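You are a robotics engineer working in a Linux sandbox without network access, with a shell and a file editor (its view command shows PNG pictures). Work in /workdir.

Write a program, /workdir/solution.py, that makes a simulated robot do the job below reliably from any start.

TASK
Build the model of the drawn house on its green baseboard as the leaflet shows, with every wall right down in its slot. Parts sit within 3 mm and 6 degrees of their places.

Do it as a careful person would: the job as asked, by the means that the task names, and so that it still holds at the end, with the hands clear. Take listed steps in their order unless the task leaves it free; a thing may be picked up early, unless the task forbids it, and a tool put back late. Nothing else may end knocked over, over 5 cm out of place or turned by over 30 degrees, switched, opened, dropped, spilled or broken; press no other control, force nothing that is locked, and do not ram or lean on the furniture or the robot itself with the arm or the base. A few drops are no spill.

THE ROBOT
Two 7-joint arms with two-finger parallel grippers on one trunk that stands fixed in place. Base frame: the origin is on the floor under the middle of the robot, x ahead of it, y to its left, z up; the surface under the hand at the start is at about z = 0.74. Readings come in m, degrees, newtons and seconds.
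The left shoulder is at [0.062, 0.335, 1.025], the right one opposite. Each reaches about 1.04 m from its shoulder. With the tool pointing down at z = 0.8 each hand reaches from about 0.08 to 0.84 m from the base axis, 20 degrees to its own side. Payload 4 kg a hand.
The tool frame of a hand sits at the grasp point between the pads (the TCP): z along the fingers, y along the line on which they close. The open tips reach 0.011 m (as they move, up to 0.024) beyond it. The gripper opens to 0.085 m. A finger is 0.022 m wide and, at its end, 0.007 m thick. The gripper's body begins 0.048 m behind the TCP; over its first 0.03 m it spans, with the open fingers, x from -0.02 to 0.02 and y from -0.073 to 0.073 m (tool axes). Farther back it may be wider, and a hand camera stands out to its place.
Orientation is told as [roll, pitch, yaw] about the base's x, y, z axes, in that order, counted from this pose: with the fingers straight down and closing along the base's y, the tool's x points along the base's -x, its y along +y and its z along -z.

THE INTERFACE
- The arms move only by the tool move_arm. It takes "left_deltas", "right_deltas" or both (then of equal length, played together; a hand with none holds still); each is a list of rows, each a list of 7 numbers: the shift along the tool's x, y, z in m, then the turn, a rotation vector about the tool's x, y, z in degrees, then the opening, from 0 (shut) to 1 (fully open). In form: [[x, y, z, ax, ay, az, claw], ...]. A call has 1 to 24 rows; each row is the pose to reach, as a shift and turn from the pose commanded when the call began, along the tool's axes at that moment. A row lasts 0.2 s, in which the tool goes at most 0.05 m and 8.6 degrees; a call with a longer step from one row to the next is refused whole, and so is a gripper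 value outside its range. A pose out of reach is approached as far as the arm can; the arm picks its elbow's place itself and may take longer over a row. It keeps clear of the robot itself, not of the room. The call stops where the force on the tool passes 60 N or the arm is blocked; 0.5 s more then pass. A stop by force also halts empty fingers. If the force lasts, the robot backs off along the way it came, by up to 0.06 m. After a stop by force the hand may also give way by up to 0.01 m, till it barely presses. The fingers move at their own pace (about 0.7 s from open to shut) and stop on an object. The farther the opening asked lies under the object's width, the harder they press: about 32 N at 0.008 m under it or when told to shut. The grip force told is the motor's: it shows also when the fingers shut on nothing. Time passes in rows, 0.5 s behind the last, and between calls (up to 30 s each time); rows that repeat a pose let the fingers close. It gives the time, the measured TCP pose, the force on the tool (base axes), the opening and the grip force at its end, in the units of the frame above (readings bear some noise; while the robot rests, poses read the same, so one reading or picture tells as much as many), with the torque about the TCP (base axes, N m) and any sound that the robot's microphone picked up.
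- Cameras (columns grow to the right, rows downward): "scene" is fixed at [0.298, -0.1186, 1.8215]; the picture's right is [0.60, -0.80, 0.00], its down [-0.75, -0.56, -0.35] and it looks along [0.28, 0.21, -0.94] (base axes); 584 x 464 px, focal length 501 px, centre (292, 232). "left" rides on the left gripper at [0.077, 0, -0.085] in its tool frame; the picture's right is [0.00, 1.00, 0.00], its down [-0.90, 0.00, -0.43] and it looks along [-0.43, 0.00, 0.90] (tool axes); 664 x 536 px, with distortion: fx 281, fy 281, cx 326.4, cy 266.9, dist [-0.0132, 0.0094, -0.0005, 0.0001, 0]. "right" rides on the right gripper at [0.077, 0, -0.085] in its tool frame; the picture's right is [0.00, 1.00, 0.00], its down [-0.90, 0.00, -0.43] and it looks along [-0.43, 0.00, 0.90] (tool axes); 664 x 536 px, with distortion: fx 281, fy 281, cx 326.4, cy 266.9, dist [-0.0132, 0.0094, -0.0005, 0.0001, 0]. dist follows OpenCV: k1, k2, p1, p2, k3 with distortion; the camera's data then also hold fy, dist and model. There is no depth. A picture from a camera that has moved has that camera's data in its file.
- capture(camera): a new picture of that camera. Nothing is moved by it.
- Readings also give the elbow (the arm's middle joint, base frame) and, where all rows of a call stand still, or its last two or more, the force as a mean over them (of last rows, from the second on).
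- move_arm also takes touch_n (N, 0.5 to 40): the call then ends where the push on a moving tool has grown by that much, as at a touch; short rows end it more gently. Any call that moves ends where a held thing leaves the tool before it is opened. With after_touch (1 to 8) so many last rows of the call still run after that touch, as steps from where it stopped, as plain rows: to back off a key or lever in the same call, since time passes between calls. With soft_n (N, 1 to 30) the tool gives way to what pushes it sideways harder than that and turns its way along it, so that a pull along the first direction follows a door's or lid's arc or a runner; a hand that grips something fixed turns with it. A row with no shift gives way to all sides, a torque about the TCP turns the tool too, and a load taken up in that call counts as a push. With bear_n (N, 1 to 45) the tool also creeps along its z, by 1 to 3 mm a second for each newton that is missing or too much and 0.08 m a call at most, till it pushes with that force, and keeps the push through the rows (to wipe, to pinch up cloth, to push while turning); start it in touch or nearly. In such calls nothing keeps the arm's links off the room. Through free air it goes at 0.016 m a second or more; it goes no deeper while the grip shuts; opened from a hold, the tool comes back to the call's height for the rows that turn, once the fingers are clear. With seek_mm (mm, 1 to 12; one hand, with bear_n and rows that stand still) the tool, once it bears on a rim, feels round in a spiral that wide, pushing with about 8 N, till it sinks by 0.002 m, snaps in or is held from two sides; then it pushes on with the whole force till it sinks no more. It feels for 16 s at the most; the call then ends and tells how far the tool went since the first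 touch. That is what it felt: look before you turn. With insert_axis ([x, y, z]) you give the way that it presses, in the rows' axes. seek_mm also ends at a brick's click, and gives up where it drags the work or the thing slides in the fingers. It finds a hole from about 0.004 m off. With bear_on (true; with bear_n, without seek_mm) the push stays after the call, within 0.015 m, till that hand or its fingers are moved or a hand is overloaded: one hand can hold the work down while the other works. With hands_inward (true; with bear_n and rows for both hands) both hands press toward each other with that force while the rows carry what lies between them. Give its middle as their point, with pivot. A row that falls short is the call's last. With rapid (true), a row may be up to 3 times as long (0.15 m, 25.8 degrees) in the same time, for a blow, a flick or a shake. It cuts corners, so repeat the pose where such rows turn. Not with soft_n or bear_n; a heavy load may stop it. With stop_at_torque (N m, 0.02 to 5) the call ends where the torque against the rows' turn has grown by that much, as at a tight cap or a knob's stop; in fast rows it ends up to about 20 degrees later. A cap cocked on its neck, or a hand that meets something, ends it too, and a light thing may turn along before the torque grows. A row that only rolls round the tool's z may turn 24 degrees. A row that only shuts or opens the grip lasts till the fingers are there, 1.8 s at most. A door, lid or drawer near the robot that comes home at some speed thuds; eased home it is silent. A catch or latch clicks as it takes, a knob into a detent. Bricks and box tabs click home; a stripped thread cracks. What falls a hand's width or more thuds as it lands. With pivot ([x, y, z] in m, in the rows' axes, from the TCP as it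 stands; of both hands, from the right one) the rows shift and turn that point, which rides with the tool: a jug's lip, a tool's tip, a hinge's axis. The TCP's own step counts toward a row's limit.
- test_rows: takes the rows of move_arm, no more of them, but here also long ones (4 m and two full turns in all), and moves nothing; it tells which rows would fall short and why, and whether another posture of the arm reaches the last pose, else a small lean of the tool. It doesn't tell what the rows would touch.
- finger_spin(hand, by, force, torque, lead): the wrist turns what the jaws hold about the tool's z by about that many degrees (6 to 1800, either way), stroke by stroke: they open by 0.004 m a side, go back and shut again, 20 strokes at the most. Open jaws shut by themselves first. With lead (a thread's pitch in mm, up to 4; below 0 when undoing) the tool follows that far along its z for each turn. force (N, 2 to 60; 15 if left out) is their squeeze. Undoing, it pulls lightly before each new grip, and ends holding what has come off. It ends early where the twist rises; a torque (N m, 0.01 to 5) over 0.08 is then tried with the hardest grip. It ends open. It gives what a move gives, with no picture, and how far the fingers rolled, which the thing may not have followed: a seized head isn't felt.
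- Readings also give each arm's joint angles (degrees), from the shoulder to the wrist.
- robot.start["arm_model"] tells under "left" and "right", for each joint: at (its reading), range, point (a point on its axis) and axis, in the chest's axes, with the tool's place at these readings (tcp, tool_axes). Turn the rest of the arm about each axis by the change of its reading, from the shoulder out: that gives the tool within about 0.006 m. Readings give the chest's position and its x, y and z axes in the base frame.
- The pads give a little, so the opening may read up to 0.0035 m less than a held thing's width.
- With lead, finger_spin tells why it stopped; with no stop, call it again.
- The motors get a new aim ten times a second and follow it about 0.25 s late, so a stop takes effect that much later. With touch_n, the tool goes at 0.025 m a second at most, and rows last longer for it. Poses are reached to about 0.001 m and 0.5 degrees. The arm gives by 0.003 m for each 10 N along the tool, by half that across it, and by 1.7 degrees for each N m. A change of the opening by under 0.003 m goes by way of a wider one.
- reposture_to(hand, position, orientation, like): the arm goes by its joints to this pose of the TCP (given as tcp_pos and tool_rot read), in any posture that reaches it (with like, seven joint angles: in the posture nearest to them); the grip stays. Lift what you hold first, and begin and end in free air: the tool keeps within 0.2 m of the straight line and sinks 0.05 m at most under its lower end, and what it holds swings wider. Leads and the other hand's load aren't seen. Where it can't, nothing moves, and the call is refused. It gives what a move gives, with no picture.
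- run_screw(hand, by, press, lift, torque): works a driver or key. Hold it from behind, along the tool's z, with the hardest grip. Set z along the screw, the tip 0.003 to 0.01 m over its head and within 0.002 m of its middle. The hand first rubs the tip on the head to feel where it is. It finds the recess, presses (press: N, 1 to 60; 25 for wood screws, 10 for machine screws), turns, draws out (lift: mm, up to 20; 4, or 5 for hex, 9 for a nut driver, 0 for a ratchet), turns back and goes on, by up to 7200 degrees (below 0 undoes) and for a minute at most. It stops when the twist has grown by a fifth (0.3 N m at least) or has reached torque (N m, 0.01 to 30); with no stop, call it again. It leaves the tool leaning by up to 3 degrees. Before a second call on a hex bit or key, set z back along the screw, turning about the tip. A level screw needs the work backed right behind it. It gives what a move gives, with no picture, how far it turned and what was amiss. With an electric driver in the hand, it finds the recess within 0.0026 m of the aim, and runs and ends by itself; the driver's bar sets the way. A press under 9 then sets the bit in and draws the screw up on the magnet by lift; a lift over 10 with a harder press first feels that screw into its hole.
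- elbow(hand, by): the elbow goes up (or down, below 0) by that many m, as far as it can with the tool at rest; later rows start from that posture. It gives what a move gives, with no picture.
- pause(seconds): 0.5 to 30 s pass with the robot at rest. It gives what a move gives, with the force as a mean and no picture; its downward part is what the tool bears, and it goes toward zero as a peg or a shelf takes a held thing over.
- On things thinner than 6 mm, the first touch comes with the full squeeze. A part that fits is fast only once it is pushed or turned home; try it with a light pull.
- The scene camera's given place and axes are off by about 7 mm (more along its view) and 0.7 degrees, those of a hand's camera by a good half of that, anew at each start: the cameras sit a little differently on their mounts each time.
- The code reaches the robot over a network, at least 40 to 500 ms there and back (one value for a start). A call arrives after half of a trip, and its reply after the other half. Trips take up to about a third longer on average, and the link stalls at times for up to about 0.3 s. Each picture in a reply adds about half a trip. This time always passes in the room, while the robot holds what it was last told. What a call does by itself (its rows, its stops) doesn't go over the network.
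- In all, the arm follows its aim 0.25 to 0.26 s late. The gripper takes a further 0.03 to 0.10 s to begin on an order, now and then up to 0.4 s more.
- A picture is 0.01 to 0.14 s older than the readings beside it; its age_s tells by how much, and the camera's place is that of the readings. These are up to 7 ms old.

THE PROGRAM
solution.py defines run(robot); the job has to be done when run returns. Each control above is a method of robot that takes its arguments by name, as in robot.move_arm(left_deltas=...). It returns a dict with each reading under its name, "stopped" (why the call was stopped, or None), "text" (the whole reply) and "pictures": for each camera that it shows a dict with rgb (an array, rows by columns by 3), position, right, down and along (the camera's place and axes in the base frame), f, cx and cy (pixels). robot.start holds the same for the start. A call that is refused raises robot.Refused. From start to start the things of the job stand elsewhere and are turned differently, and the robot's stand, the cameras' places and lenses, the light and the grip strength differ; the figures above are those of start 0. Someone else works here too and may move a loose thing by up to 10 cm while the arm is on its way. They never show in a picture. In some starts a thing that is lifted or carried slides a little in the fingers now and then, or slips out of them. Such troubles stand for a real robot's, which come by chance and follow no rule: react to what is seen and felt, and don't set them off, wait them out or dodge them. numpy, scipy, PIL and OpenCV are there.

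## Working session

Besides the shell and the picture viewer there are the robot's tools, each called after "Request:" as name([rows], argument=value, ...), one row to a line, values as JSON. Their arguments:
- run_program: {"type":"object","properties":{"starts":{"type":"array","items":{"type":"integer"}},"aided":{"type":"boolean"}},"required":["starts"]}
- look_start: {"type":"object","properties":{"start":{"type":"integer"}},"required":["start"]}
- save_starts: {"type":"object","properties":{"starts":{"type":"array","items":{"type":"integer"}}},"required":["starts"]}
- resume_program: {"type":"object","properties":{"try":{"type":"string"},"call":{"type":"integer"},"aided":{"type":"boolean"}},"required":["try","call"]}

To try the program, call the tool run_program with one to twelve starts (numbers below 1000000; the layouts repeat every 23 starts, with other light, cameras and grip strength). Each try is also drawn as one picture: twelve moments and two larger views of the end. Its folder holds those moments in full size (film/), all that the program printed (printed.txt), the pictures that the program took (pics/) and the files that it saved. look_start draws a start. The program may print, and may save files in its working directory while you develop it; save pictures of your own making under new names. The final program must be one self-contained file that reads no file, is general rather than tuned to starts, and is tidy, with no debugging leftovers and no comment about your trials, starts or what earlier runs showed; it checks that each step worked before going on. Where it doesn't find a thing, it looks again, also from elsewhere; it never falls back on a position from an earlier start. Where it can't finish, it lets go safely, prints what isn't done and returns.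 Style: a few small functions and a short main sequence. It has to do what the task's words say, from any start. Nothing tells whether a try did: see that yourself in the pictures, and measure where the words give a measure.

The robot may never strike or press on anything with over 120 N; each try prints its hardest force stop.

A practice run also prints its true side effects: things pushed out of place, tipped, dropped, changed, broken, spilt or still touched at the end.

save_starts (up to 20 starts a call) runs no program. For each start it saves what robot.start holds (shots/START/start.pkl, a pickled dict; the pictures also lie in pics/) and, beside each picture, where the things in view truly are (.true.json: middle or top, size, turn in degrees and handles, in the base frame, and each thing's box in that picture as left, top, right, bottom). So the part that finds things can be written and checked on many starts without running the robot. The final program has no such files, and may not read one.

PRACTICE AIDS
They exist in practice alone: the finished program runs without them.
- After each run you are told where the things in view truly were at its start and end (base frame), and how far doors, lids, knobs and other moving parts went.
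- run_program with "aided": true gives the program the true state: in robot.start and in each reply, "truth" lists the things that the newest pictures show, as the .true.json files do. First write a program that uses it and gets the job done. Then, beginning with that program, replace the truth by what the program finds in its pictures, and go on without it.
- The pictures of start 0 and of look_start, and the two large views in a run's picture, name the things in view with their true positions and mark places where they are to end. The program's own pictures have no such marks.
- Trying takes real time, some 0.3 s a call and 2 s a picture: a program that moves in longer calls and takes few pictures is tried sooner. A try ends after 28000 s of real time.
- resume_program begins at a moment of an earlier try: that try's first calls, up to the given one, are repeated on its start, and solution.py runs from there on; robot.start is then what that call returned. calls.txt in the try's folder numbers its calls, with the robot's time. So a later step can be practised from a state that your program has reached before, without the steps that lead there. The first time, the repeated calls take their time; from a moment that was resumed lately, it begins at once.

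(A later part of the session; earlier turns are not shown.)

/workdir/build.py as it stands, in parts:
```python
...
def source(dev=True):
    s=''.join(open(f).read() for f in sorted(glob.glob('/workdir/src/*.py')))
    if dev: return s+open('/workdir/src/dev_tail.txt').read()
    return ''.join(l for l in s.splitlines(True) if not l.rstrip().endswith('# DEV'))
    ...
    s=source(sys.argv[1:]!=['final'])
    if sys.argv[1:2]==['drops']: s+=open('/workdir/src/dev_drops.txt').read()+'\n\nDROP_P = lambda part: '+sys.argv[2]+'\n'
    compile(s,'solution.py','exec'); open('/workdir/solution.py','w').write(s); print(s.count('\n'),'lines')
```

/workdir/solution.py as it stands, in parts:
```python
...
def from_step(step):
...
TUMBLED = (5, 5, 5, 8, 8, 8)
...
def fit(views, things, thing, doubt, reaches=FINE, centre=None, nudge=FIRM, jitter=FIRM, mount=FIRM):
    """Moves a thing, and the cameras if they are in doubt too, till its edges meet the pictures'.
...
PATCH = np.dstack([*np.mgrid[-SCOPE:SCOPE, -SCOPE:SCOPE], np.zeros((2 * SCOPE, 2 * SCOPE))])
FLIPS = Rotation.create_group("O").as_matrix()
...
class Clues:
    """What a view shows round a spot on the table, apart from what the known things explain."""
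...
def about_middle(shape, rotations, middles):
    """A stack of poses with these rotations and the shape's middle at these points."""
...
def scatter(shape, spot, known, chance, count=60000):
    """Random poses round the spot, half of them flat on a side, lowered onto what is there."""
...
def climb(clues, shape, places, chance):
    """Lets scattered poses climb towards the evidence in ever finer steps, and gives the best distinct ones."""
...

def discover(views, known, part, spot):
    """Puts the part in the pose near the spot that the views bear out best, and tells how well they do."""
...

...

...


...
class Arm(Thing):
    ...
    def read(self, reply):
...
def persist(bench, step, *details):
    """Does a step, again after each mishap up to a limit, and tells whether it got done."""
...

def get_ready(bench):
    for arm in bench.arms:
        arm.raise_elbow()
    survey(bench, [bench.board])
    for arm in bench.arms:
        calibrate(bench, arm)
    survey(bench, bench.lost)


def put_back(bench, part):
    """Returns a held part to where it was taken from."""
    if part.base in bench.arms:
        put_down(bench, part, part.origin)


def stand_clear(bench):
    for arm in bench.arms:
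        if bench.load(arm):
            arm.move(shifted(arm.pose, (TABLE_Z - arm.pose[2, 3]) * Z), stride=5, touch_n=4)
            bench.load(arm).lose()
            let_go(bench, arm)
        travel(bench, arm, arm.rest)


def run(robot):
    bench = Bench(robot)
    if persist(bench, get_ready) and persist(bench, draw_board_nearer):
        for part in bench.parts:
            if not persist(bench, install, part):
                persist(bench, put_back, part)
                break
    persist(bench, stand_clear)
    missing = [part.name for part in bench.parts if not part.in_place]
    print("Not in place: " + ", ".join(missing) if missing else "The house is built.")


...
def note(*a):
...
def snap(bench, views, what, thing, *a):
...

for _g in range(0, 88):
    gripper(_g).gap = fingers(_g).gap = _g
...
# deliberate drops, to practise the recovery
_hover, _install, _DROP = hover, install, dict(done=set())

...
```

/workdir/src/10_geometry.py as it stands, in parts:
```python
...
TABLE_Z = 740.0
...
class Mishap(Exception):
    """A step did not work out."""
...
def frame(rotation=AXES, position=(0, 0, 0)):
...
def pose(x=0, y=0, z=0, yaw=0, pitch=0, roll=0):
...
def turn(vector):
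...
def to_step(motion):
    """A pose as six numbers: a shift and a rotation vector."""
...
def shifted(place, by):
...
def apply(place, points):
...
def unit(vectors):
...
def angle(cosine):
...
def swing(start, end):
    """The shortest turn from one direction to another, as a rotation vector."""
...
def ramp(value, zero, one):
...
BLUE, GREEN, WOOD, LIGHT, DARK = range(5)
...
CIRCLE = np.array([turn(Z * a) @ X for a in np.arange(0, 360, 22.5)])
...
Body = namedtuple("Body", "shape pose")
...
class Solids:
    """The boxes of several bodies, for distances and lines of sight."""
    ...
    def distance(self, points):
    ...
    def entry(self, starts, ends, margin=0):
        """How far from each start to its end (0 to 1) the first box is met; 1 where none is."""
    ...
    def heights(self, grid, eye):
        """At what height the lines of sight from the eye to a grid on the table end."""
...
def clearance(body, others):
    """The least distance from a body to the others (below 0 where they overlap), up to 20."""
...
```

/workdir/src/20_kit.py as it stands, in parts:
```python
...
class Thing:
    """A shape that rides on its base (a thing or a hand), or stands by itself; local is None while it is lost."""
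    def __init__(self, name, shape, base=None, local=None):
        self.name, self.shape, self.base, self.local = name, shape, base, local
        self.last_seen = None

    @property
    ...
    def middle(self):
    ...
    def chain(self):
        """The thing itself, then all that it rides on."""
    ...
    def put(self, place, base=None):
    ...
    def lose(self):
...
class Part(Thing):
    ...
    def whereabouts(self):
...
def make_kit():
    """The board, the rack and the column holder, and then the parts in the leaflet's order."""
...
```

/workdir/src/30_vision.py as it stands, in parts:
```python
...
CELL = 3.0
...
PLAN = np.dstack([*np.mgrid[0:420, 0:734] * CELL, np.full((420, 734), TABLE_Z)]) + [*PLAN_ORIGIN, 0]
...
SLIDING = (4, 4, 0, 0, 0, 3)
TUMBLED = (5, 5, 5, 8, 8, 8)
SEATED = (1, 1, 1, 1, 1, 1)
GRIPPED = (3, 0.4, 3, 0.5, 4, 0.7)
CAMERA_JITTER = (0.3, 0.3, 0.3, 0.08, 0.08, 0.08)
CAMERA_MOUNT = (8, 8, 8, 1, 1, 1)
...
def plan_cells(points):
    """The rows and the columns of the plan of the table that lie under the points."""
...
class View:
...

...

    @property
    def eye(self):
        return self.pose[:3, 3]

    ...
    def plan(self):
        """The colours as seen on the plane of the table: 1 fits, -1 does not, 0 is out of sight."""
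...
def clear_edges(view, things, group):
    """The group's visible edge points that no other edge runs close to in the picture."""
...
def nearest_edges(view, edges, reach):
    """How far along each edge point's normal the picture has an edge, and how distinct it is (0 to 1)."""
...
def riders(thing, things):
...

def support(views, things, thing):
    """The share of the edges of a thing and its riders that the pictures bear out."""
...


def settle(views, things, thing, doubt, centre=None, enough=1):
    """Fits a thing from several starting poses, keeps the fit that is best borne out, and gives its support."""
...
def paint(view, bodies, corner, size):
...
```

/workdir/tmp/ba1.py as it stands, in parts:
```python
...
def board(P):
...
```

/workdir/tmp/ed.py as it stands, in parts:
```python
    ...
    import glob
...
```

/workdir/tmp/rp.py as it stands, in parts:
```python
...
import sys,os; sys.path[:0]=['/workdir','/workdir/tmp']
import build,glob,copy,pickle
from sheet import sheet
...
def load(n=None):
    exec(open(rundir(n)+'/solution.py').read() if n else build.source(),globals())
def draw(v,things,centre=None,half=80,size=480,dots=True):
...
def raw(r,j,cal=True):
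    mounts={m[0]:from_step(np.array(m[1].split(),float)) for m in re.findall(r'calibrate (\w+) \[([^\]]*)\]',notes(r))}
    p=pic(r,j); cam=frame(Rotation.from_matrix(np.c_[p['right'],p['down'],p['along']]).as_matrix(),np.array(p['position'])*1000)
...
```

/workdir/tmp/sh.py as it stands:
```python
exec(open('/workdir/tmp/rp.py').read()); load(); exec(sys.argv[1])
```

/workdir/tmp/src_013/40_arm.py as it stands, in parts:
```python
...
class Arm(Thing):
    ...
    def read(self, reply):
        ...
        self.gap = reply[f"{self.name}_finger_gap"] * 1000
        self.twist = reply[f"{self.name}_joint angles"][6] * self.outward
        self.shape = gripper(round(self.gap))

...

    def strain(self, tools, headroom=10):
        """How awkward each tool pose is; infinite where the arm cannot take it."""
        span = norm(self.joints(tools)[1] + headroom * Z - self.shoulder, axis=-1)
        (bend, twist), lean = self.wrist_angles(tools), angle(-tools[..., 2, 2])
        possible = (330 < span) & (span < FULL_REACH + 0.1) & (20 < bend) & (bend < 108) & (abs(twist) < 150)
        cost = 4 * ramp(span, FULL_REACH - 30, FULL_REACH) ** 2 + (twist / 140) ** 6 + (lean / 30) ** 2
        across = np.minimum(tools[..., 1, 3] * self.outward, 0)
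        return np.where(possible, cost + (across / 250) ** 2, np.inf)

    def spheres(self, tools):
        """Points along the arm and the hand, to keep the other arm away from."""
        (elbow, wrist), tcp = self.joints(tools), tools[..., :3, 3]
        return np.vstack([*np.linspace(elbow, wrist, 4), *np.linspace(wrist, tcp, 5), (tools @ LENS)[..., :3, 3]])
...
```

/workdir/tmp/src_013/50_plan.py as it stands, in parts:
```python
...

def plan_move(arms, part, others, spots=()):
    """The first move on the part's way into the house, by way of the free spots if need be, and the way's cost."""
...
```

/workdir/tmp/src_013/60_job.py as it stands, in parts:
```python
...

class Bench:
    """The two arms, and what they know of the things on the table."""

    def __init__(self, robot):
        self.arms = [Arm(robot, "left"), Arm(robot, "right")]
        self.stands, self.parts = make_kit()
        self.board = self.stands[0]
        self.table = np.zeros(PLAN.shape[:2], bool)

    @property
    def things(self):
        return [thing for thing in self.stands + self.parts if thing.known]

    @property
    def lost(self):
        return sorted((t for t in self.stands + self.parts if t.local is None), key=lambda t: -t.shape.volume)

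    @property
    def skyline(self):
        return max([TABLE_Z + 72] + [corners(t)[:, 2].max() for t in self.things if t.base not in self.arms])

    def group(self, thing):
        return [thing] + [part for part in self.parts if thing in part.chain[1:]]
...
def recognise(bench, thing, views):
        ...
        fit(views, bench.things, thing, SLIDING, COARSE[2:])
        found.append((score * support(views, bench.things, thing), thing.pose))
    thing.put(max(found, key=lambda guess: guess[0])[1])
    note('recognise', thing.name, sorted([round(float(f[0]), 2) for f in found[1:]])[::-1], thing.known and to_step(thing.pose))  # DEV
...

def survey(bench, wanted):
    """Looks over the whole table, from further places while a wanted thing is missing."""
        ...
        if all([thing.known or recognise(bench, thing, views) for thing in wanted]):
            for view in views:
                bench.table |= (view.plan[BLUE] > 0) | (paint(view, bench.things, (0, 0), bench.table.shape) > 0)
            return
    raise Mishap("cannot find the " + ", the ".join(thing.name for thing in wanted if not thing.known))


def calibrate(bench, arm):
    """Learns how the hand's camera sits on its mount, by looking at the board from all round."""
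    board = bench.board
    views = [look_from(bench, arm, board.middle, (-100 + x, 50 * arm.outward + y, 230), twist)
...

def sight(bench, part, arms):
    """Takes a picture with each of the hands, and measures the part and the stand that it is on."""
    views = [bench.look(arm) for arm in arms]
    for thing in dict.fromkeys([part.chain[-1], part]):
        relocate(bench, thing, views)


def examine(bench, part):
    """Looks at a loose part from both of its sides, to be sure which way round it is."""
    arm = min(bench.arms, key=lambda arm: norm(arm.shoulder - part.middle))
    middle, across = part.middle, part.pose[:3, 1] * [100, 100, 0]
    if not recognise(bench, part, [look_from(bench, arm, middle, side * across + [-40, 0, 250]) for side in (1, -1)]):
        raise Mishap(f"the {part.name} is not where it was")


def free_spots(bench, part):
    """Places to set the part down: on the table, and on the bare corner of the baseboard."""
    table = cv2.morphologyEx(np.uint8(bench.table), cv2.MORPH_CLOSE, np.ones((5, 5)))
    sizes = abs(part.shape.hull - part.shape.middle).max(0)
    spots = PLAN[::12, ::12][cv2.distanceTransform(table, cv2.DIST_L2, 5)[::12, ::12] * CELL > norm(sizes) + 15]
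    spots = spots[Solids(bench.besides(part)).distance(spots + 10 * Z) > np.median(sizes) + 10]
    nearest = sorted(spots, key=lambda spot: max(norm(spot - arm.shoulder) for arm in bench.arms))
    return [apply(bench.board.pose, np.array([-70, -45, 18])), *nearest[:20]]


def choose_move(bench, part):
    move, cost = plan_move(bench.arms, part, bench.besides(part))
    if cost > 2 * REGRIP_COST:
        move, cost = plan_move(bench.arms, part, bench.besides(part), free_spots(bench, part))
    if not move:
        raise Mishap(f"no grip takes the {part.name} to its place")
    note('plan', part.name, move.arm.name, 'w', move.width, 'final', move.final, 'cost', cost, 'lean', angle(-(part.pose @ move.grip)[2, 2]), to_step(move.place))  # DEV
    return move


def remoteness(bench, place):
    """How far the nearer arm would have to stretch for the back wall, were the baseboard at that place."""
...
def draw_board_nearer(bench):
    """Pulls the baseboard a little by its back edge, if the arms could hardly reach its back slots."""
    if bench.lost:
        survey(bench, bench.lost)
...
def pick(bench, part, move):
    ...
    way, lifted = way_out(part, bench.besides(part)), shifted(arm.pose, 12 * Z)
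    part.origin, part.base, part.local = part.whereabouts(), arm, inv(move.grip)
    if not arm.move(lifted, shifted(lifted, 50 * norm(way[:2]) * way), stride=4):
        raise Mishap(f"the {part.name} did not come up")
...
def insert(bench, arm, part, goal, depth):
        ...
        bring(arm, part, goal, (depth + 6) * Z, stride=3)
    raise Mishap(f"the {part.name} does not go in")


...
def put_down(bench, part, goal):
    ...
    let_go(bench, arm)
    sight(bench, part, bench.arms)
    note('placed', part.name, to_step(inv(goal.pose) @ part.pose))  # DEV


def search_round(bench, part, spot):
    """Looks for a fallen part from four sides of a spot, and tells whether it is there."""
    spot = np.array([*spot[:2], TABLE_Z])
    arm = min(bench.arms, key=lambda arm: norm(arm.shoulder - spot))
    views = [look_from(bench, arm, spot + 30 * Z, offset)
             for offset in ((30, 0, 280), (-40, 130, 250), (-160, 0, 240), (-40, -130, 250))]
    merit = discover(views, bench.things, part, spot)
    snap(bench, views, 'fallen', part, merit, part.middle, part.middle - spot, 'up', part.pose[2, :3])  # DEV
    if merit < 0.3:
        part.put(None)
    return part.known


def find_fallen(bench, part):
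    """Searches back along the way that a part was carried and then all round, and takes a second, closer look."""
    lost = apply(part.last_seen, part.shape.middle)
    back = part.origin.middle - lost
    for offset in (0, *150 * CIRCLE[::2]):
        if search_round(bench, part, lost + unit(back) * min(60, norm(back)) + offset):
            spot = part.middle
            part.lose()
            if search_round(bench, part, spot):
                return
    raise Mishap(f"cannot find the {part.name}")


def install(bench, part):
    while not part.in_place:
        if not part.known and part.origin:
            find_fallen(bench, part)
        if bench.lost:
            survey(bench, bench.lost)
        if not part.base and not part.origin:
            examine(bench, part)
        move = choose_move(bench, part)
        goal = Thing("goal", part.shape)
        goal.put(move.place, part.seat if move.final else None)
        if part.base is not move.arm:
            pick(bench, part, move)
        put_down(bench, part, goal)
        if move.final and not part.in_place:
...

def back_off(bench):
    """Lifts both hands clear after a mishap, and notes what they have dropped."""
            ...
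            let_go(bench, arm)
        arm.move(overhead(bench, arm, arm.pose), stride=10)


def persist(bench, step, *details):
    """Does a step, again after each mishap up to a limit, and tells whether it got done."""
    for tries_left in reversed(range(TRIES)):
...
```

View /workdir/tmp/a.png

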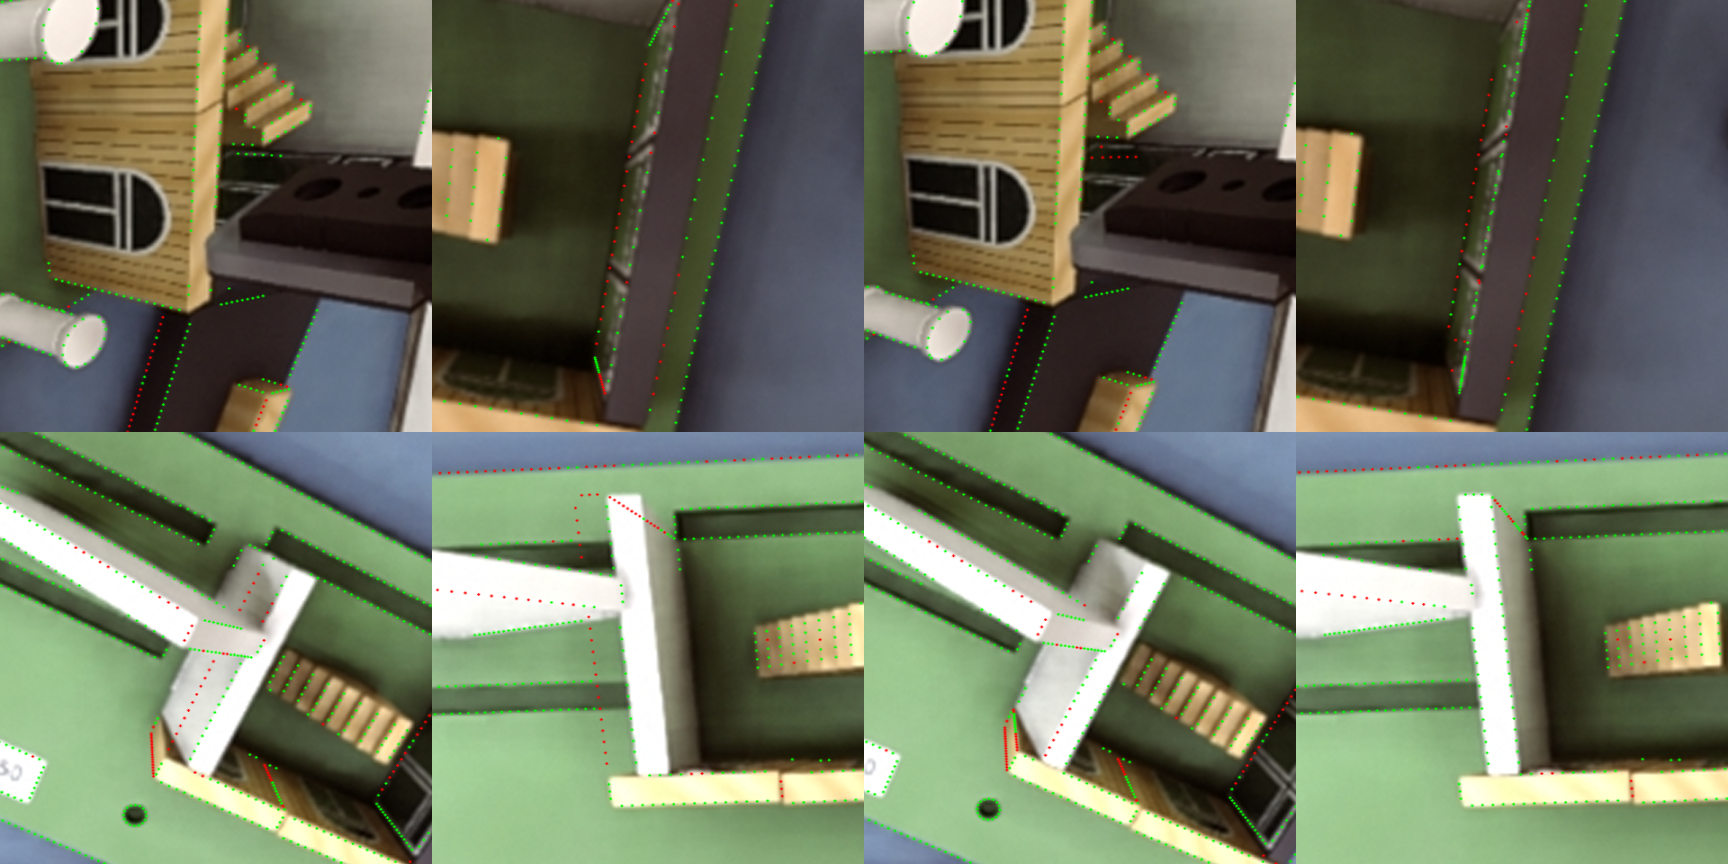

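```bash
cd /workdir && python - <<'E'
import sys; sys.path.insert(0,'tmp')
from ed import *
# --- vision
sub('vision','''SEATED = (1, 1, 1, 1, 1, 1)
''','''SEATED = (1, 1, 1, 1, 1, 1)
LEANING = (0.5, 0.5, 0.5, 4, 3, 1)
''')
cut('vision','def support(','def settle(','''def support(views, things, thing, trust=0):
    """The share of the edges of a thing and its riders that the pictures bear out, with so many points on trust."""
    group = riders(thing, things)
    offsets, weights = np.hstack([nearest_edges(view, clear_edges(view, things, group), 2) for view in views])
    return (ramp(abs(offsets), 1.2, 0.5) @ ramp(weights, 0.12, 0.3) + trust) / (len(offsets) + 5 + trust)


''')
# --- kit
sub('kit','''        self.last_seen = None
''','''        self.last_seen = self.origin = None
''')
# --- arm
sub('arm','''        self.twist = reply[f"{self.name}_joint angles"][6] * self.outward
''','''        self.bend, self.twist = np.multiply(reply[f"{self.name}_joint angles"][5:], [1, self.outward])
''')
cut('arm','    def strain(','    def spheres(','''    def strain(self, tools, headroom=10):
        """How awkward each tool pose is; infinite where the arm cannot take it, or the wrist might turn over."""
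        (elbow, wrist), (bend, twist) = self.joints(tools), self.wrist_angles(tools)
        span, lean = norm(wrist + headroom * Z - self.shoulder, axis=-1), angle(-tools[..., 2, 2])
        underarm = unit(np.cross(np.cross(elbow - self.shoulder, wrist - elbow), wrist - elbow))
        bent_down = (underarm * tools[..., :3, 2]).sum(-1) > 0.2
        possible = (330 < span) & (span < FULL_REACH + 0.1) & bent_down & (bend < 108) & (abs(twist) < 150)
        cost = 4 * ramp(span, FULL_REACH - 30, FULL_REACH) ** 2 + (twist / 140) ** 6 + (lean / 30) ** 2
        across = np.minimum(tools[..., 1, 3] * self.outward, 0)
        return np.where(possible & (bend > 20), cost + (across / 250) ** 2, np.inf)

''')
# --- plan
cut('plan','def plan_move(',None,'''def resting_places(part, others, spots):
    """The poses in which the part could be set down at the spots, each with its cost."""
    stops = [(pose(*spot, yaw) @ rest, REGRIP_COST + 10 / tipping)
             for rest, tipping in rests(part) for spot in spots for yaw in range(0, 360, 30)]
    return [stop for stop in stops if clearance(Body(part.shape, shifted(stop[0], 8 * Z)), others) > 7]


def plan_move(arms, part, others, goals, stops=()):
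    """The first move on the part's way to one of the goals, by way of the stops if need be, and the way's cost."""
    tools, widths = grips(part.shape)
    held = part.base in arms
    if held:
        tools, widths = np.r_[[inv(part.local)], tools], np.r_[round(part.base.gap), widths]
    places = np.array([part.pose, *goals, *(place for place, _ in stops)])
    stays = np.array([REGRIP_COST] + [0] * len(goals) + [stay for _, stay in stops])

    @lru_cache(None)
    def check(place, grip):
        return crowding(part, places[place], tools[grip], widths[grip], others, taken=held and grip == 0)

    costs = grip_costs(arms, part.shape, places, tools, widths)
    if held:
        costs[0] = np.where(np.arange(costs.shape[1]) == arms.index(part.base) * len(tools), 0, np.inf)
    moves, cost = cheapest_chain(costs, stays, lambda place, column: check(place, column % len(tools)))
    if not moves:
        return None, cost
    (arm, grip), place = divmod(moves[0][0], len(tools)), places[moves[0][1]]
    return Move(arms[arm], tools[grip], widths[grip], place, len(moves) == 1), cost


def slides(part, others, table):
    """The level shifts that are open to a fallen part, each with the pose in which it would then lie flat."""
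    face = part.pose[:3, np.ptp(part.shape.hull, axis=0).argmin()]
    rotation, solids = turn(swing(np.copysign(1, face[2]) * face, Z)) @ part.pose[:3, :3], Solids(others)
    for far, way in product((30, 60, 100, 150), CIRCLE):
        flat = frame(rotation, part.middle + far * way - rotation @ part.shape.middle)
        points = apply(flat, np.vstack([part.shape.middle, part.shape.edges[:, :3]]))
        ground = solids.heights([points * [1, 1, 0] + TABLE_Z * Z], points[0] + 1e5 * Z)[0]
        sweep = (Body(part.shape, shifted(part.pose, step * way + 4 * Z)) for step in range(5, far, 10))
        if ground[0] > ground.max() - 1 and table[plan_cells(points)].min() > 15:
            if all(clearance(body, others) > 0 for body in sweep):
                yield far * way, shifted(flat, (ground[0] - apply(flat, part.shape.hull)[:, 2].min()) * Z)


def plan_drag(arms, part, others, table):
    """The arm and the two tool poses with which shut fingertips draw a fallen part to where it can be gripped."""
    top = part.middle + 100 * Z * (1 - Solids([part]).entry(part.middle[None] + 100 * Z, part.middle))
    drags = []
    for shift, place in slides(part, others, table):
        _, grip_cost = plan_move(arms, Thing(part.name, part.shape, None, place), others, [place])
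        for arm, yaw in product(arms, range(0, 360, 30)):
            tools = np.array([arm.within_reach(pose(*tip, yaw) @ DOWN @ pose(z=-fingertip(0)), tip)
                              for tip in np.linspace(top, top + shift, 6)])
            cost = min(grip_cost, 20) + norm(shift) / 40 + norm(top + shift - arm.shoulder) / 30
            drags.append((cost + arm.strain(tools, 0).max(), arm, tools))
    for cost, arm, tools in sorted(drags, key=lambda drag: drag[0]):
        if np.isfinite(cost) and all(clearance(Body(gripper(0), tool), others) > 4 for tool in tools):
            return arm, tools[0], tools[-1]
    raise Mishap(f"cannot get a grip on the {part.name}")


''')
# --- job
cut('job','class Bench:','    @property\n    def skyline','''class Bench:
    """The two arms, and what they know of the things on the table."""

    def __init__(self, robot):
        self.arms = [Arm(robot, "left"), Arm(robot, "right")]
        self.stands, self.parts = make_kit()
        self.board = self.stands[0]
        self.table = np.zeros(PLAN.shape[:2])  # how far each cell of the plan lies within the bare table's rim
        self.under_way = None  # the part that has been taken up and not yet put down
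        self.calibrated = False

    @property
    def things(self):
        return [thing for thing in self.stands + self.parts if thing.known]

    @property
    def missing(self):
        """The things that still stand as they were laid out, but at an unknown place; the largest first."""
        things = [thing for thing in self.stands + self.parts if thing.local is None and not thing.origin]
        return sorted(things, key=lambda thing: -thing.shape.volume)

''')
sub('job','bench.lost','bench.missing',0)
sub('job','''        found.append((score * support(views, bench.things, thing), thing.pose))
''','''        share = support(views, bench.things, thing)
        found.append((score * (share if bench.calibrated else 0.5 + share / 2), thing.pose))
''')
sub('job','''            for view in views:
                bench.table |= (view.plan[BLUE] > 0) | (paint(view, bench.things, (0, 0), bench.table.shape) > 0)
            return
''','''            return map_table(bench, views)
''')
sub('job','''def survey(bench, wanted):''','''def map_table(bench, views):
    """Notes where the table top is: all that is blue, or hidden by a known thing."""
    seen = [(view.plan[BLUE] > 0) | (paint(view, bench.things, (0, 0), PLAN.shape[:2]) > 0) for view in views]
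    top = cv2.morphologyEx(np.uint8(np.any([bench.table, *seen], 0)), cv2.MORPH_CLOSE, np.ones((5, 5)))
    bench.table = cv2.distanceTransform(top, cv2.DIST_L2, 5) * CELL


def survey(bench, wanted):''')
sub('job','''        calibrate(bench, arm)
''','''        calibrate(bench, arm)
    bench.calibrated = True
''')
cut('job','def sight(','def examine(','''def sight(bench, part, arms):
    """Takes a picture with each of the hands, and measures the part and the stand that it is on."""
    views = [bench.look(arm) for arm in arms]
    for thing in dict.fromkeys([part.chain[-1], part]):
        relocate(bench, thing, views)
    return views


def review(bench, stand, views):
    """Measures anew those uncovered parts on a stand that the views do not show as they were left."""
    for part in bench.group(stand)[1:]:
        above = [other for other in bench.things if other.base and other.in_place and other.middle[2] > part.middle[2] + 15]
        covered = clearance(Body(part.shape, shifted(part.pose, 9 * Z)), above) < -1
        if not covered and support(views, bench.things, part, trust=30) < 0.6:
            before = part.pose  # DEV
            share = settle(views, bench.things, part, LEANING, part.pose, enough=0.7)
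            snap(bench, views, 'review', part, share, to_step(inv(before) @ part.pose))  # DEV
            if share < 0.45:
                part.lose()


''')
cut('job','def free_spots(','def remoteness(','''def free_spots(bench, part):
    """Places to set the part down: on the table, and on the bare corner of the baseboard."""
    sizes = abs(part.shape.hull - part.shape.middle).max(0)
    spots = PLAN[::12, ::12][bench.table[::12, ::12] > norm(sizes) + 15]
    spots = spots[Solids(bench.besides(part)).distance(spots + 10 * Z) > np.median(sizes) + 10]
    nearest = sorted(spots, key=lambda spot: max(norm(spot - arm.shoulder) for arm in bench.arms))
    return [apply(bench.board.pose, np.array([-70, -45, 18])), *nearest[:20]]


def choose_move(bench, part, due):
    """The part's next move: towards its place if it is due, or else just out of the way."""
    others, goals = bench.besides(part), part.seat.pose @ part.places if due else []
    move, cost = plan_move(bench.arms, part, others, goals)
    if cost > 2 * REGRIP_COST:
        stops = resting_places(part, others, free_spots(bench, part))
        move, cost = plan_move(bench.arms, part, others, goals if due else [place for place, _ in stops], stops)
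    move and note('plan', part.name, move.arm.name, 'w', move.width, 'final', move.final and due, 'cost', cost, 'lean', angle(-(part.pose @ move.grip)[2, 2]), to_step(move.place))  # DEV
    return move


''')
sub('job','''    part.origin, part.base, part.local = part.whereabouts(), arm, inv(move.grip)
''','''    bench.under_way, part.origin, part.base, part.local = part, part.whereabouts(), arm, inv(move.grip)
''')
sub('job','''    raise Mishap(f"the {part.name} does not go in")
''','''    review(bench, bench.board, [bench.look(bench.other(arm))])
    raise Mishap(f"the {part.name} does not go in")
''')
sub('job','''    sight(bench, part, bench.arms)
    note('placed', part.name, to_step(inv(goal.pose) @ part.pose))  # DEV
''','''    views = sight(bench, part, bench.arms)
    note('placed', part.name, to_step(inv(goal.pose) @ part.pose))  # DEV
    bench.under_way = None
    review(bench, part.chain[-1], views)
''')
cut('job','def search_round(','def back_off(','''def search_round(bench, part, spot):
    """Looks for a fallen part from four sides of a spot, and gives the views if it is there."""
    arm = min(bench.arms, key=lambda arm: norm(arm.shoulder - spot))
    views = [look_from(bench, arm, (*spot[:2], TABLE_Z + 30), offset)
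             for offset in ((30, 0, 280), (-40, 130, 250), (-160, 0, 240), (-40, -130, 250))]
    discover(views, bench.things, bench.table, part, spot)
    snap_fallen(bench, views, part, spot)  # DEV
    return views if part.known else None


def check_surroundings(bench, spot, views):
    """Measures what a falling part may have hit round a spot, and looks for what it has knocked over."""
    standing = bench.things
    for stand in bench.stands:
        if Solids([stand]).distance(spot[None]) < 120:
            settle(views, bench.things, stand, SLIDING, enough=0.75)
            review(bench, stand, views)
    for part in standing:
        if part.local is None:
            discover(views, bench.things, bench.table, part, part.last_seen[:3, 3])
            snap_fallen(bench, views, part, part.last_seen[:3, 3])  # DEV


def find_fallen(bench, part):
    """Searches back along the way that a part came and then all round, and takes a second, closer look."""
    lost = apply(part.last_seen, part.shape.middle)
    back = part.origin.middle - lost
    for offset in (0, *150 * CIRCLE[::2]):
        if search_round(bench, part, lost + unit(back) * min(40, norm(back)) + offset):
            spot = part.middle
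            part.lose()
            if views := search_round(bench, part, spot):
                return check_surroundings(bench, spot, views)
    raise Mishap(f"cannot find the {part.name}")


def drag(bench, part):
    """Draws a part that no grip can take into the open, with the fingertips resting on it."""
    arm, start, end = plan_drag(bench.arms, part, bench.besides(part), bench.table)
    note('drag', part.name, arm.name, to_step(start), to_step(end))  # DEV
    travel(bench, arm, shifted(start, 60 * Z))
    arm.set_fingers(0)
    arm.move(shifted(start, -8 * Z), stride=3, touch_n=2)
    note('drag touch', to_step(arm.pose))  # DEV
    arm.move(end, stride=4, bear_n=4)
    note('drag end', to_step(arm.pose))  # DEV
    arm.move(overhead(bench, arm, arm.pose), stride=15)
    arm.set_fingers(OPEN)
    part.origin = part.whereabouts()
    part.put(shifted(part.pose, end[:3, 3] - start[:3, 3]))
    part.lose()


def move_on(bench, part, due):
    """Finds the part and makes one move with it."""
    if bench.missing:
        survey(bench, bench.missing)
    if not part.known:
        find_fallen(bench, part)
    elif not part.origin:
        examine(bench, part)
    move = choose_move(bench, part, due)
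    if not move:
        if not part.base:
            drag(bench, part)
        raise Mishap(f"no grip would take the {part.name} to its place")
    goal = Thing("goal", part.shape)
    goal.put(move.place, part.seat if due and move.final else None)
    if part.base is not move.arm:
        pick(bench, part, move)
    put_down(bench, part, goal)


def build(bench, count):
    """Makes moves till the first so many parts are in place."""
    while due := next((part for part in bench.parts[:count] if not part.in_place), None):
        part = bench.under_way or due
        move_on(bench, part, part is due)


''')
sub('job','''        arm.move(overhead(bench, arm, arm.pose), stride=10)
''','''        arm.move(overhead(bench, arm, arm.pose), stride=10)
        if arm.bend < 0:
            arm.move(shifted(arm.pose, 80 * Z))
            arm.raise_elbow()
''')
E
```

```text
(no output)
```

```bash
cd /workdir && python - <<'E'
import sys; sys.path.insert(0,'tmp')
from ed import *
cut('search','def discover(',None,'''def discover(views, known, table, part, near):
    """Puts the part in the pose near a point that the views bear out best; it stays lost if none is convincing."""
    spot = np.array([*near[:2], TABLE_Z])
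    clues = [Clues(view, spot, part.shape, known) for view in views]
    ground = Solids(known).heights((PATCH + spot)[1::3, 1::3], spot + 1e5 * Z)

    def judged(place):
        part.put(place)
        fit(views, known + [part], part, TUMBLED)
        evidence = sum(clue.evidence(part.pose[None], 3)[0] for clue in clues)
        return evidence * support(views, known + [part], part), part.pose

    places = climb(clues, part.shape, np.vstack([scatter(part.shape, spot, ground) for _ in range(20)]), table)
    _, best = max(map(judged, [part.last_seen, *places]), key=lambda found: found[0])
    flips = about_middle(part.shape, best[:3, :3] @ FLIPS, apply(best, part.shape.middle))
    merit, best = max(map(judged, flips), key=lambda found: found[0])
    part.merit = merit, best  # DEV
    twins = best @ inv(part.places[0]) @ part.places
    part.put(max(twins, key=lambda twin: twin[2, 1]) if merit > 0.35 else None)


''')
cut('job','def review(','def examine(','''def covered(bench, part):
    above = [other for other in bench.parts if other.known and other.in_place and other.middle[2] > part.middle[2] + 15]
    return clearance(Body(part.shape, shifted(part.pose, 9 * Z)), above) < -1


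def review(bench, stand, views):
    """Measures anew those uncovered parts on a stand that the views do not show as they were left."""
    for part in bench.group(stand)[1:]:
        if part.known and not covered(bench, part) and support(views, bench.things, part, trust=30) < 0.6:
            before = part.pose  # DEV
            share = settle(views, bench.things, part, LEANING, part.pose, enough=0.7)
            snap(bench, views, 'review', part, share, to_step(inv(before) @ part.pose))  # DEV
            if share < 0.45:
                part.lose()


''')
sub('job','arm.move(end, stride=4, bear_n=4)','arm.move(end, stride=norm(end - start) / 22, bear_n=4)')
cut('job','def build(','def back_off(','''def build(bench, parts):
    """Makes moves till these parts are in place."""
    for _ in range(5):
        due = next((part for part in parts if not part.in_place), None)
        if not due:
            return
        move_on(bench, bench.under_way or due, bench.under_way in (None, due))
    raise Mishap(f"the {due.name} does not sit right")


''')
sub('job','''        for part in bench.parts:
            if not persist(bench, install, part):
                persist(bench, put_back, part)
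                break
''','''        for count in range(len(bench.parts)):
            if not persist(bench, build, bench.parts[:count + 1]):
                persist(bench, put_back)
                break
''')
cut('job','def put_back(','def stand_clear','''def put_back(bench):
    """Returns a held part to where it was taken from."""
    for part in filter(None, map(bench.load, bench.arms)):
        put_down(bench, part, part.origin)


''')
sub('job','''    missing = [part.name for part in bench.parts if not part.in_place]
    print("Not in place: " + ", ".join(missing) if missing else "The house is built.")''','''    left = [part.name for part in bench.parts if not part.in_place]
    print("Not in place: " + ", ".join(left) if left else "The house is built.")''')
s=open('src/dev_tail.txt').read()
s=s.replace('''for _g in range(0, 88):''','''def snap_fallen(bench, views, part, spot):
    kept = part.local
    part.put(part.merit[1] if kept is None else kept)
    snap(bench, views, 'fallen', part, part.merit[0], part.middle, part.middle - [*spot[:2], TABLE_Z], 'up', part.pose[2, :3])
    part.put(kept)


for _g in range(0, 88):''')
open('src/dev_tail.txt','w').write(s)
s=open('src/dev_drops.txt').read().replace('_hover, _install, _DROP = hover, install, dict','_hover, _DROP = hover, dict'); open('src/dev_drops.txt','w').write(s)
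E
cat > tmp/res.py <<'E'
"""python tmp/res.py RUN START SNAP [name]: builds solution.py that begins in the state of that snapshot."""
exec(open('/workdir/tmp/rp.py').read()); load()
import base64,zlib
r=(int(sys.argv[1]),int(sys.argv[2])); S=snapat(r,int(sys.argv[3]))
r0=(int(sys.argv[4]),r[1]) if len(sys.argv)>4 else r
mounts={m[0]:from_step(np.array(m[1].split(),float)) for m in re.findall(r'calibrate (\w+) \[([^\]]*)\]',notes(r0))}
blob=base64.b64encode(zlib.compress(pickle.dumps(({n:(p.tolist(),b) for n,(p,b) in S['things'].items()},S['name'],S['what'],{k:v.tolist() for k,v in mounts.items()},np.packbits(table_of(r0)).tobytes())))).decode()
open('/workdir/solution.py','w').write(build.source()+f'''

def get_ready(bench):
    import base64, zlib
    things, name, what, mounts, table = pickle.loads(zlib.decompress(base64.b64decode("{blob}")))
    N = {{t.name: t for t in bench.stands + bench.parts + bench.arms}}
    for n, (p, b) in things.items(): N[n].put(np.array(p))
    for n, (p, b) in things.items():
        if b: N[n].put(np.array(p), N[b])
    for arm in bench.arms:
        arm.mount = np.array(mounts[arm.name])
        if bench.load(arm): arm.opening = 0
    bench.table = np.unpackbits(np.frombuffer(table, 'u1'))[:bench.table.size].reshape(bench.table.shape)
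    map_table(bench, [])
    bench.calibrated = True
    for part in bench.parts:
        if part.base is part.seat or part.name == name: part.origin = part.whereabouts()
    if what == 'fallen':
        bench.under_way = N[name]
        N[name].lose()


draw_board_nearer = lambda bench: None
_build = build


def build(bench, parts):
    if any(p.in_place for p in bench.parts[len(parts) - 1:]) or not hasattr(bench, 'done'):
        first = not parts[-1].in_place
        _build(bench, parts)
        if first: bench.done = True
''')
E
python tmp/sh.py "
exec(open('tmp/fe.py').read())
for s,i in ((49,326),(57,203),(60,74),(59,412),(48,373),(59,132),(54,353)):
    r=(13,s); S=snapat(r,i); b,p=offline_bench(r,S); b.table=margin(r); views=live(r,S)[0]; t0=time.time(); NOTES.clear()
    check_surroundings(b,p.middle,views); m=choose_move(b,p,all(q.in_place for q in b.parts[:b.parts.index(p)]))
    print(s,i,p.name,p.middle,'\n'.join(NOTES),round(time.time()-t0))
    if not m:
        try: a,x,y=plan_drag(b.arms,p,b.besides(p),b.table); print('  drag',a.name,x[:3,3],y[:3,3]-x[:3,3],angle(-x[2,2]),round(time.time()-t0))
        except Mishap as e: print(e)
        print('  ',[(sh[:2].round().tolist(),round(plan_move(b.arms,Thing('',p.shape,None,pl),b.besides(p),[pl])[1],1)) for sh,pl in slides(p,b.besides(p),b.table)])
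"
```

```text
49 326 wing back wall [712.66 173.48 755.22]  1
  drag left [712.66 173.48 783.28] [21.21 21.21  0.  ] 0.0 2
   [([30.0, 0.0], np.float64(11.5)), ([28.0, 11.0], inf), ([21.0, 21.0], np.float64(8.5)), ([21.0, -21.0], inf), ([28.0, -11.0], np.float64(11.1))]
57 203 long plain wall [ 733.48 -146.18  754.01]  1
  drag right [ 733.48 -146.18  781.89] [   0. -150.    0.] 0.0 1
   [([-0.0, -150.0], np.float64(1.6))]
60 74 staircase [ 767.29 -162.54  747.92]  1
  drag right [ 767.29 -162.54  779.66] [-42.43 -42.43   0.  ] 0.0 2
   [([28.0, 11.0], inf), ([-28.0, -11.0], inf), ([-21.0, -21.0], np.float64(1.4)), ([-11.0, -28.0], np.float64(1.4)), ([-0.0, -30.0], np.float64(2.6)), ([11.0, -28.0], np.float64(5.4)), ([21.0, -21.0], np.float64(6.6)), ([-55.0, -23.0], np.float64(6.5)), ([-42.0, -42.0], np.float64(0.8)), ([-23.0, -55.0], np.float64(0.8)), ([-0.0, -60.0], np.float64(1.4)), ([23.0, -55.0], np.float64(5.7)), ([-0.0, -100.0], inf), ([38.0, -92.0], np.float64(6.1)), ([-0.0, -150.0], np.float64(6.5))]
59 412 wing back wall [756.4  152.89 767.54]   -1 review wing end wall 0.15 [-0.25 0.05 -0.02 -3.11 -1.27 0.10]
  -1 review low glazed wall 0.70 [-1.08 1.10 -0.21 1.07 -1.38 -0.74]
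  -1 fallen wing end wall 0.09 [836.98 88.35 759.78] [106.48 -78.83 19.78] up [-0.96 -0.24 0.15] 13
  drag left [756.4  152.89 795.4 ] [ 0. 30.  0.] 0.0 14
   [([21.0, 21.0], inf), ([11.0, 28.0], np.float64(14.4)), ([0.0, 30.0], np.float64(13.9)), ([-11.0, 28.0], np.float64(15.9)), ([-0.0, -30.0], inf), ([11.0, -28.0], inf)]
48 373 wing back wall [722.52 258.87 766.77]   -1 review tall glazed wall 0.63 [-0.08 -0.15 0.22 1.79 -0.23 -0.07]
  -1 review low glazed wall 0.08 [-0.19 -0.15 0.04 7.90 -4.43 0.53]
  -1 fallen low glazed wall 0.08 [732.70 283.59 764.79] [16.02 10.41 24.79] up [-0.13 -0.99 -0.01]
  -1 plan wing back wall left w 61 final False cost 26.84 lean 2.15 [544.18 556.00 744.00 69.28 69.28 69.28] 12
59 132 tall glazed wall [560.76  90.68 764.38]   -1 review left column 0.38 [-0.07 0.11 0.12 -8.96 -0.33 -0.00]
  -1 review right column 0.30 [-0.23 -0.04 0.09 -1.97 -2.58 0.01]
  -1 fallen left column 1.16 [567.44 35.10 756.04] [-0.71 -36.84 16.04] up [0.16 0.96 -0.23]
  -1 fallen right column 1.04 [589.34 214.29 746.98] [25.12 92.67 6.98] up [-0.13 0.99 -0.00]
  -1 plan tall glazed wall left w 70 final True cost 11.32 lean 51.76 [708.56 -47.80 751.00 0.00 0.00 -3.48] 38
54 353 long plain wall [737.51 -78.79 807.2 ]   -1 review short plain wall 0.79 [-0.01 0.32 0.11 8.32 -0.01 -0.01]
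  -1 plan long plain wall right w 8 final False cost 3.03 lean 12.98 [828.00 -128.00 740.00 -0.00 -0.00 -120.00] 1
```

```bash
cd /workdir && python - <<'E'
s=open('tmp/res.py').read()
i=s.index('def build(bench, parts):')
s=s[:i]+'''def build(bench, parts):
    if "{S['name']}" not in [p.name for p in parts[:-1]] or {bool(os.environ.get('ALL'))}:
        _build(bench, parts)
\'\'\')
'''
open('tmp/res.py','w').write(s)
E
python tmp/res.py 13 57 203 && sed -n 200,207p runs/013_start57/calls.txt | cut -c1-150; head -3 runs/013_start57/calls.txt | cut -c1-200
```

```text
1 8.2 s reposture_to
2 16.1 s reposture_to
3 17.7 s move_armTraceback (most recent call last):
  File "/workdir/tmp/res.py", line 8, in <module>
    open('/workdir/solution.py','w').write(build.source()+f'''
                                           ^^^^^^^^^^^^
AttributeError: 'function' object has no attribute 'source'
```

```bash
cd /workdir && sed -i 's/^import build,glob/import build as builder,glob/; s/ else build\.source()/ else builder.source()/' tmp/rp.py && sed -i 's/write(build\.source()/write(builder.source()/' tmp/res.py && python tmp/res.py 13 57 203 && wc -l solution.py && tail -3 runs/013_start57/calls.txt && grep -n "^20[0-5] " runs/013_start57/calls.txt; python tmp/sh.py "
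L=rd((13,57))[0]; print(len(L),[(j,L[j][0],L[j][2].get('t')) for j in range(198,min(len(L),208))], sum(l[0]!='capture' for l in L[1:204]))"
```

```text
1572 solution.py
217 551.5 s move_arm
218 552.6 s move_arm
219 555.9 s move_arm
200:200 507.5 s move_arm
201:201 510.1 s capture
202:202 514.2 s move_arm
203:203 514.5 s capture
204:204 532.0 s move_arm
205:205 533.4 s move_arm
220 [(198, 'move_arm', 503.6), (199, 'capture', None), (200, 'move_arm', 507.5), (201, 'capture', None), (202, 'move_arm', 514.2), (203, 'capture', None), (204, 'move_arm', 532.0), (205, 'move_arm', 533.4), (206, 'move_arm', 536.2), (207, 'move_arm', 537.2)] 130
```

Request:
resume_program(try="013_start57", call=202, aided=true)

```text
start 57: the program ran to its end; ended at 717 s after 82 calls; force stops 0; side effects: none; picture: runs/014_start57/film.png
truly, at the start (base frame, m): model baseboard middle [0.629, -0.085, 0.749], turned -91.0 degrees; arched door wall middle [0.605, 0.147, 0.777], turned -97.0 degrees; arched window wall middle [0.456, 0.165, 0.777], turned -97.0 degrees; tall glazed wall middle [0.506, 0.159, 0.777], turned -97.0 degrees; short plain wall middle [0.704, 0.134, 0.777], turned -97.0 degrees; long plain wall middle [0.57, 0.274, 0.777], turned -97.0 degrees; wing end wall middle [0.555, 0.153, 0.777], turned -97.0 degrees; wing back wall middle [0.62, 0.268, 0.777], turned -97.0 degrees; wing window wall middle [0.471, 0.286, 0.777], turned -97.0 degrees; short upper wall middle [0.719, 0.256, 0.774], turned -97.0 degrees; long upper wall middle [0.67, 0.262, 0.774], turned -97.0 degrees; low glazed wall middle [0.655, 0.141, 0.774], turned -97.0 degrees; long boarded wall middle [0.521, 0.28, 0.774], turned -97.0 degrees; porch column middle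 [0.462, 0.002, 0.777], turned -81.0 degrees; porch column middle [0.47, -0.048, 0.777], turned -81.0 degrees; model staircase middle [0.468, -0.114, 0.766], turned 46.0 degrees
truly, at the end (base frame, m): model baseboard middle [0.629, -0.087, 0.749], turned -91.0 degrees; arched door wall middle [0.611, -0.172, 0.781], turned -91.0 degrees; arched window wall middle [0.612, -0.119, 0.781], turned -91.0 degrees; tall glazed wall middle [0.65, -0.198, 0.781], turned 179.0 degrees; short plain wall middle [0.652, -0.102, 0.781], turned -1.0 degrees; long plain wall middle [0.691, -0.15, 0.781], turned -91.0 degrees; wing end wall middle [0.555, 0.153, 0.777], turned -97.0 degrees; wing back wall middle [0.62, 0.268, 0.777], turned -97.0 degrees; wing window wall middle [0.471, 0.286, 0.777], turned -97.0 degrees; short upper wall middle [0.719, 0.255, 0.774], turned -97.0 degrees; long upper wall middle [0.669, 0.262, 0.774], turned -97.0 degrees; low glazed wall middle [0.654, 0.141, 0.774], turned -97.0 degrees; long boarded wall middle [0.52, 0.28, 0.774], turned -97.0 degrees; porch column middle [0.462, 0.002, 0.777], turned -81.0 degrees; porch column middle [0.47, -0.048, 0.777], turned -81.0 degrees; model staircase middle [0.651, -0.149, 0.776], turned -92.0 degrees
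Trying again: no grip would take the long plain wall to its place
Not in place: wing end wall, wing window wall, wing back wall, left column, right column, wing deck, porch deck, low glazed wall, short upper wall, long boarded wall, long upper wall, wing storey, wing roof, main roof
calls 83 pics 30 cpu 57
```

```bash
cd /workdir && cut -c1-220 runs/014_start57/notes.txt
```

```text
   8 fallen long plain wall 1.19 [733.36 -146.22 754.26] [-0.12 -0.04 14.26] up [-0.01 0.96 -0.27]
  16 fallen long plain wall 0.94 [733.15 -146.11 754.10] [-0.21 0.11 14.10] up [-0.00 0.96 -0.28]
  16 drag long plain wall right [733.15 -146.11 782.00 173.87 46.59 -0.00] [733.15 -296.11 782.00 173.87 46.59 -0.00]
  19    >> 573.40 stopped in row 21 (right hand): touch [-0.40 0.00 0.00]
  19 drag touch [734.40 -145.60 785.50 -173.72 -46.87 0.19]
  20 drag end [732.80 -296.50 771.70 -173.91 -45.95 -0.11]
  22 MISHAP no grip would take the long plain wall to its place
  32 fallen long plain wall 1.10 [737.41 -239.67 744.60] [4.27 16.44 4.60] up [-0.00 1.00 0.01]
  40 fallen long plain wall 0.78 [737.99 -239.76 744.69] [0.58 -0.10 4.69] up [0.01 1.00 -0.03]
  40 plan long plain wall right w 61 final False cost 21.09 lean 37.98 [452.15 -388.54 792.00 46.72 80.93 -46.72]
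  42 relocate long plain wall 0.73 [708.45 -235.21 745.52 74.91 63.16 62.10]
  45 at grip [-0.85 -0.24 0.21 0.22 -0.24 -0.03] 61.10
  50 measure long plain wall 0.80 [-90.37 0.63 -0.60 -1.31 0.73 -0.19] slip [1.84 -0.78 -0.19 -1.41 0.41 -0.34] gap 61.10
  53 measure long plain wall 0.78 [-5.88 -1.04 -0.03 -0.36 -0.12 -0.23] slip [0.58 -1.12 0.14 -0.09 -0.03 -0.07] gap 61.10
  54 down [0.70 -1.46 0.33 0.16 -0.13 0.19]
  59 relocate long plain wall 0.70 [452.12 -389.68 792.00 46.86 80.87 -46.86]
  59 placed long plain wall [0.00 -0.60 0.96 0.18 0.00 -0.00]
  59 plan long plain wall right w 8 final True cost 5.76 lean 52.50 [690.94 -150.38 751.00 0.00 0.00 88.59]
  61 relocate long plain wall 0.95 [452.63 -388.41 792.00 46.86 80.87 -46.86]
  64 at grip [-1.26 1.18 2.34 -0.15 -0.00 0.19] 8.10
  71 relocate baseboard 0.93 [627.84 -87.19 740.00 -0.00 -0.00 -91.43]
  71 measure long plain wall 0.85 [-0.89 -3.94 84.30 -0.11 -0.10 0.07] slip [-0.86 0.21 2.80 -0.07 -0.01 0.10] gap 8.10
  74 relocate baseboard 0.83 [627.98 -87.16 740.00 -0.00 -0.00 -91.42]
  74 measure long plain wall 0.93 [1.17 -1.61 16.68 0.21 0.28 -0.01] slip [-0.04 -0.01 0.79 -0.11 0.11 -0.09] gap 8.10
  75 down [-0.15 -0.15 0.44 -0.26 0.10 -0.03]
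  80 relocate baseboard 0.87 [627.90 -87.17 740.00 -0.00 -0.00 -91.45]
  80 relocate long plain wall 0.97 [61.93 64.10 10.97 0.17 0.22 -179.98]
  80 placed long plain wall [0.07 -0.10 -0.03 -0.14 0.11 0.02]
```

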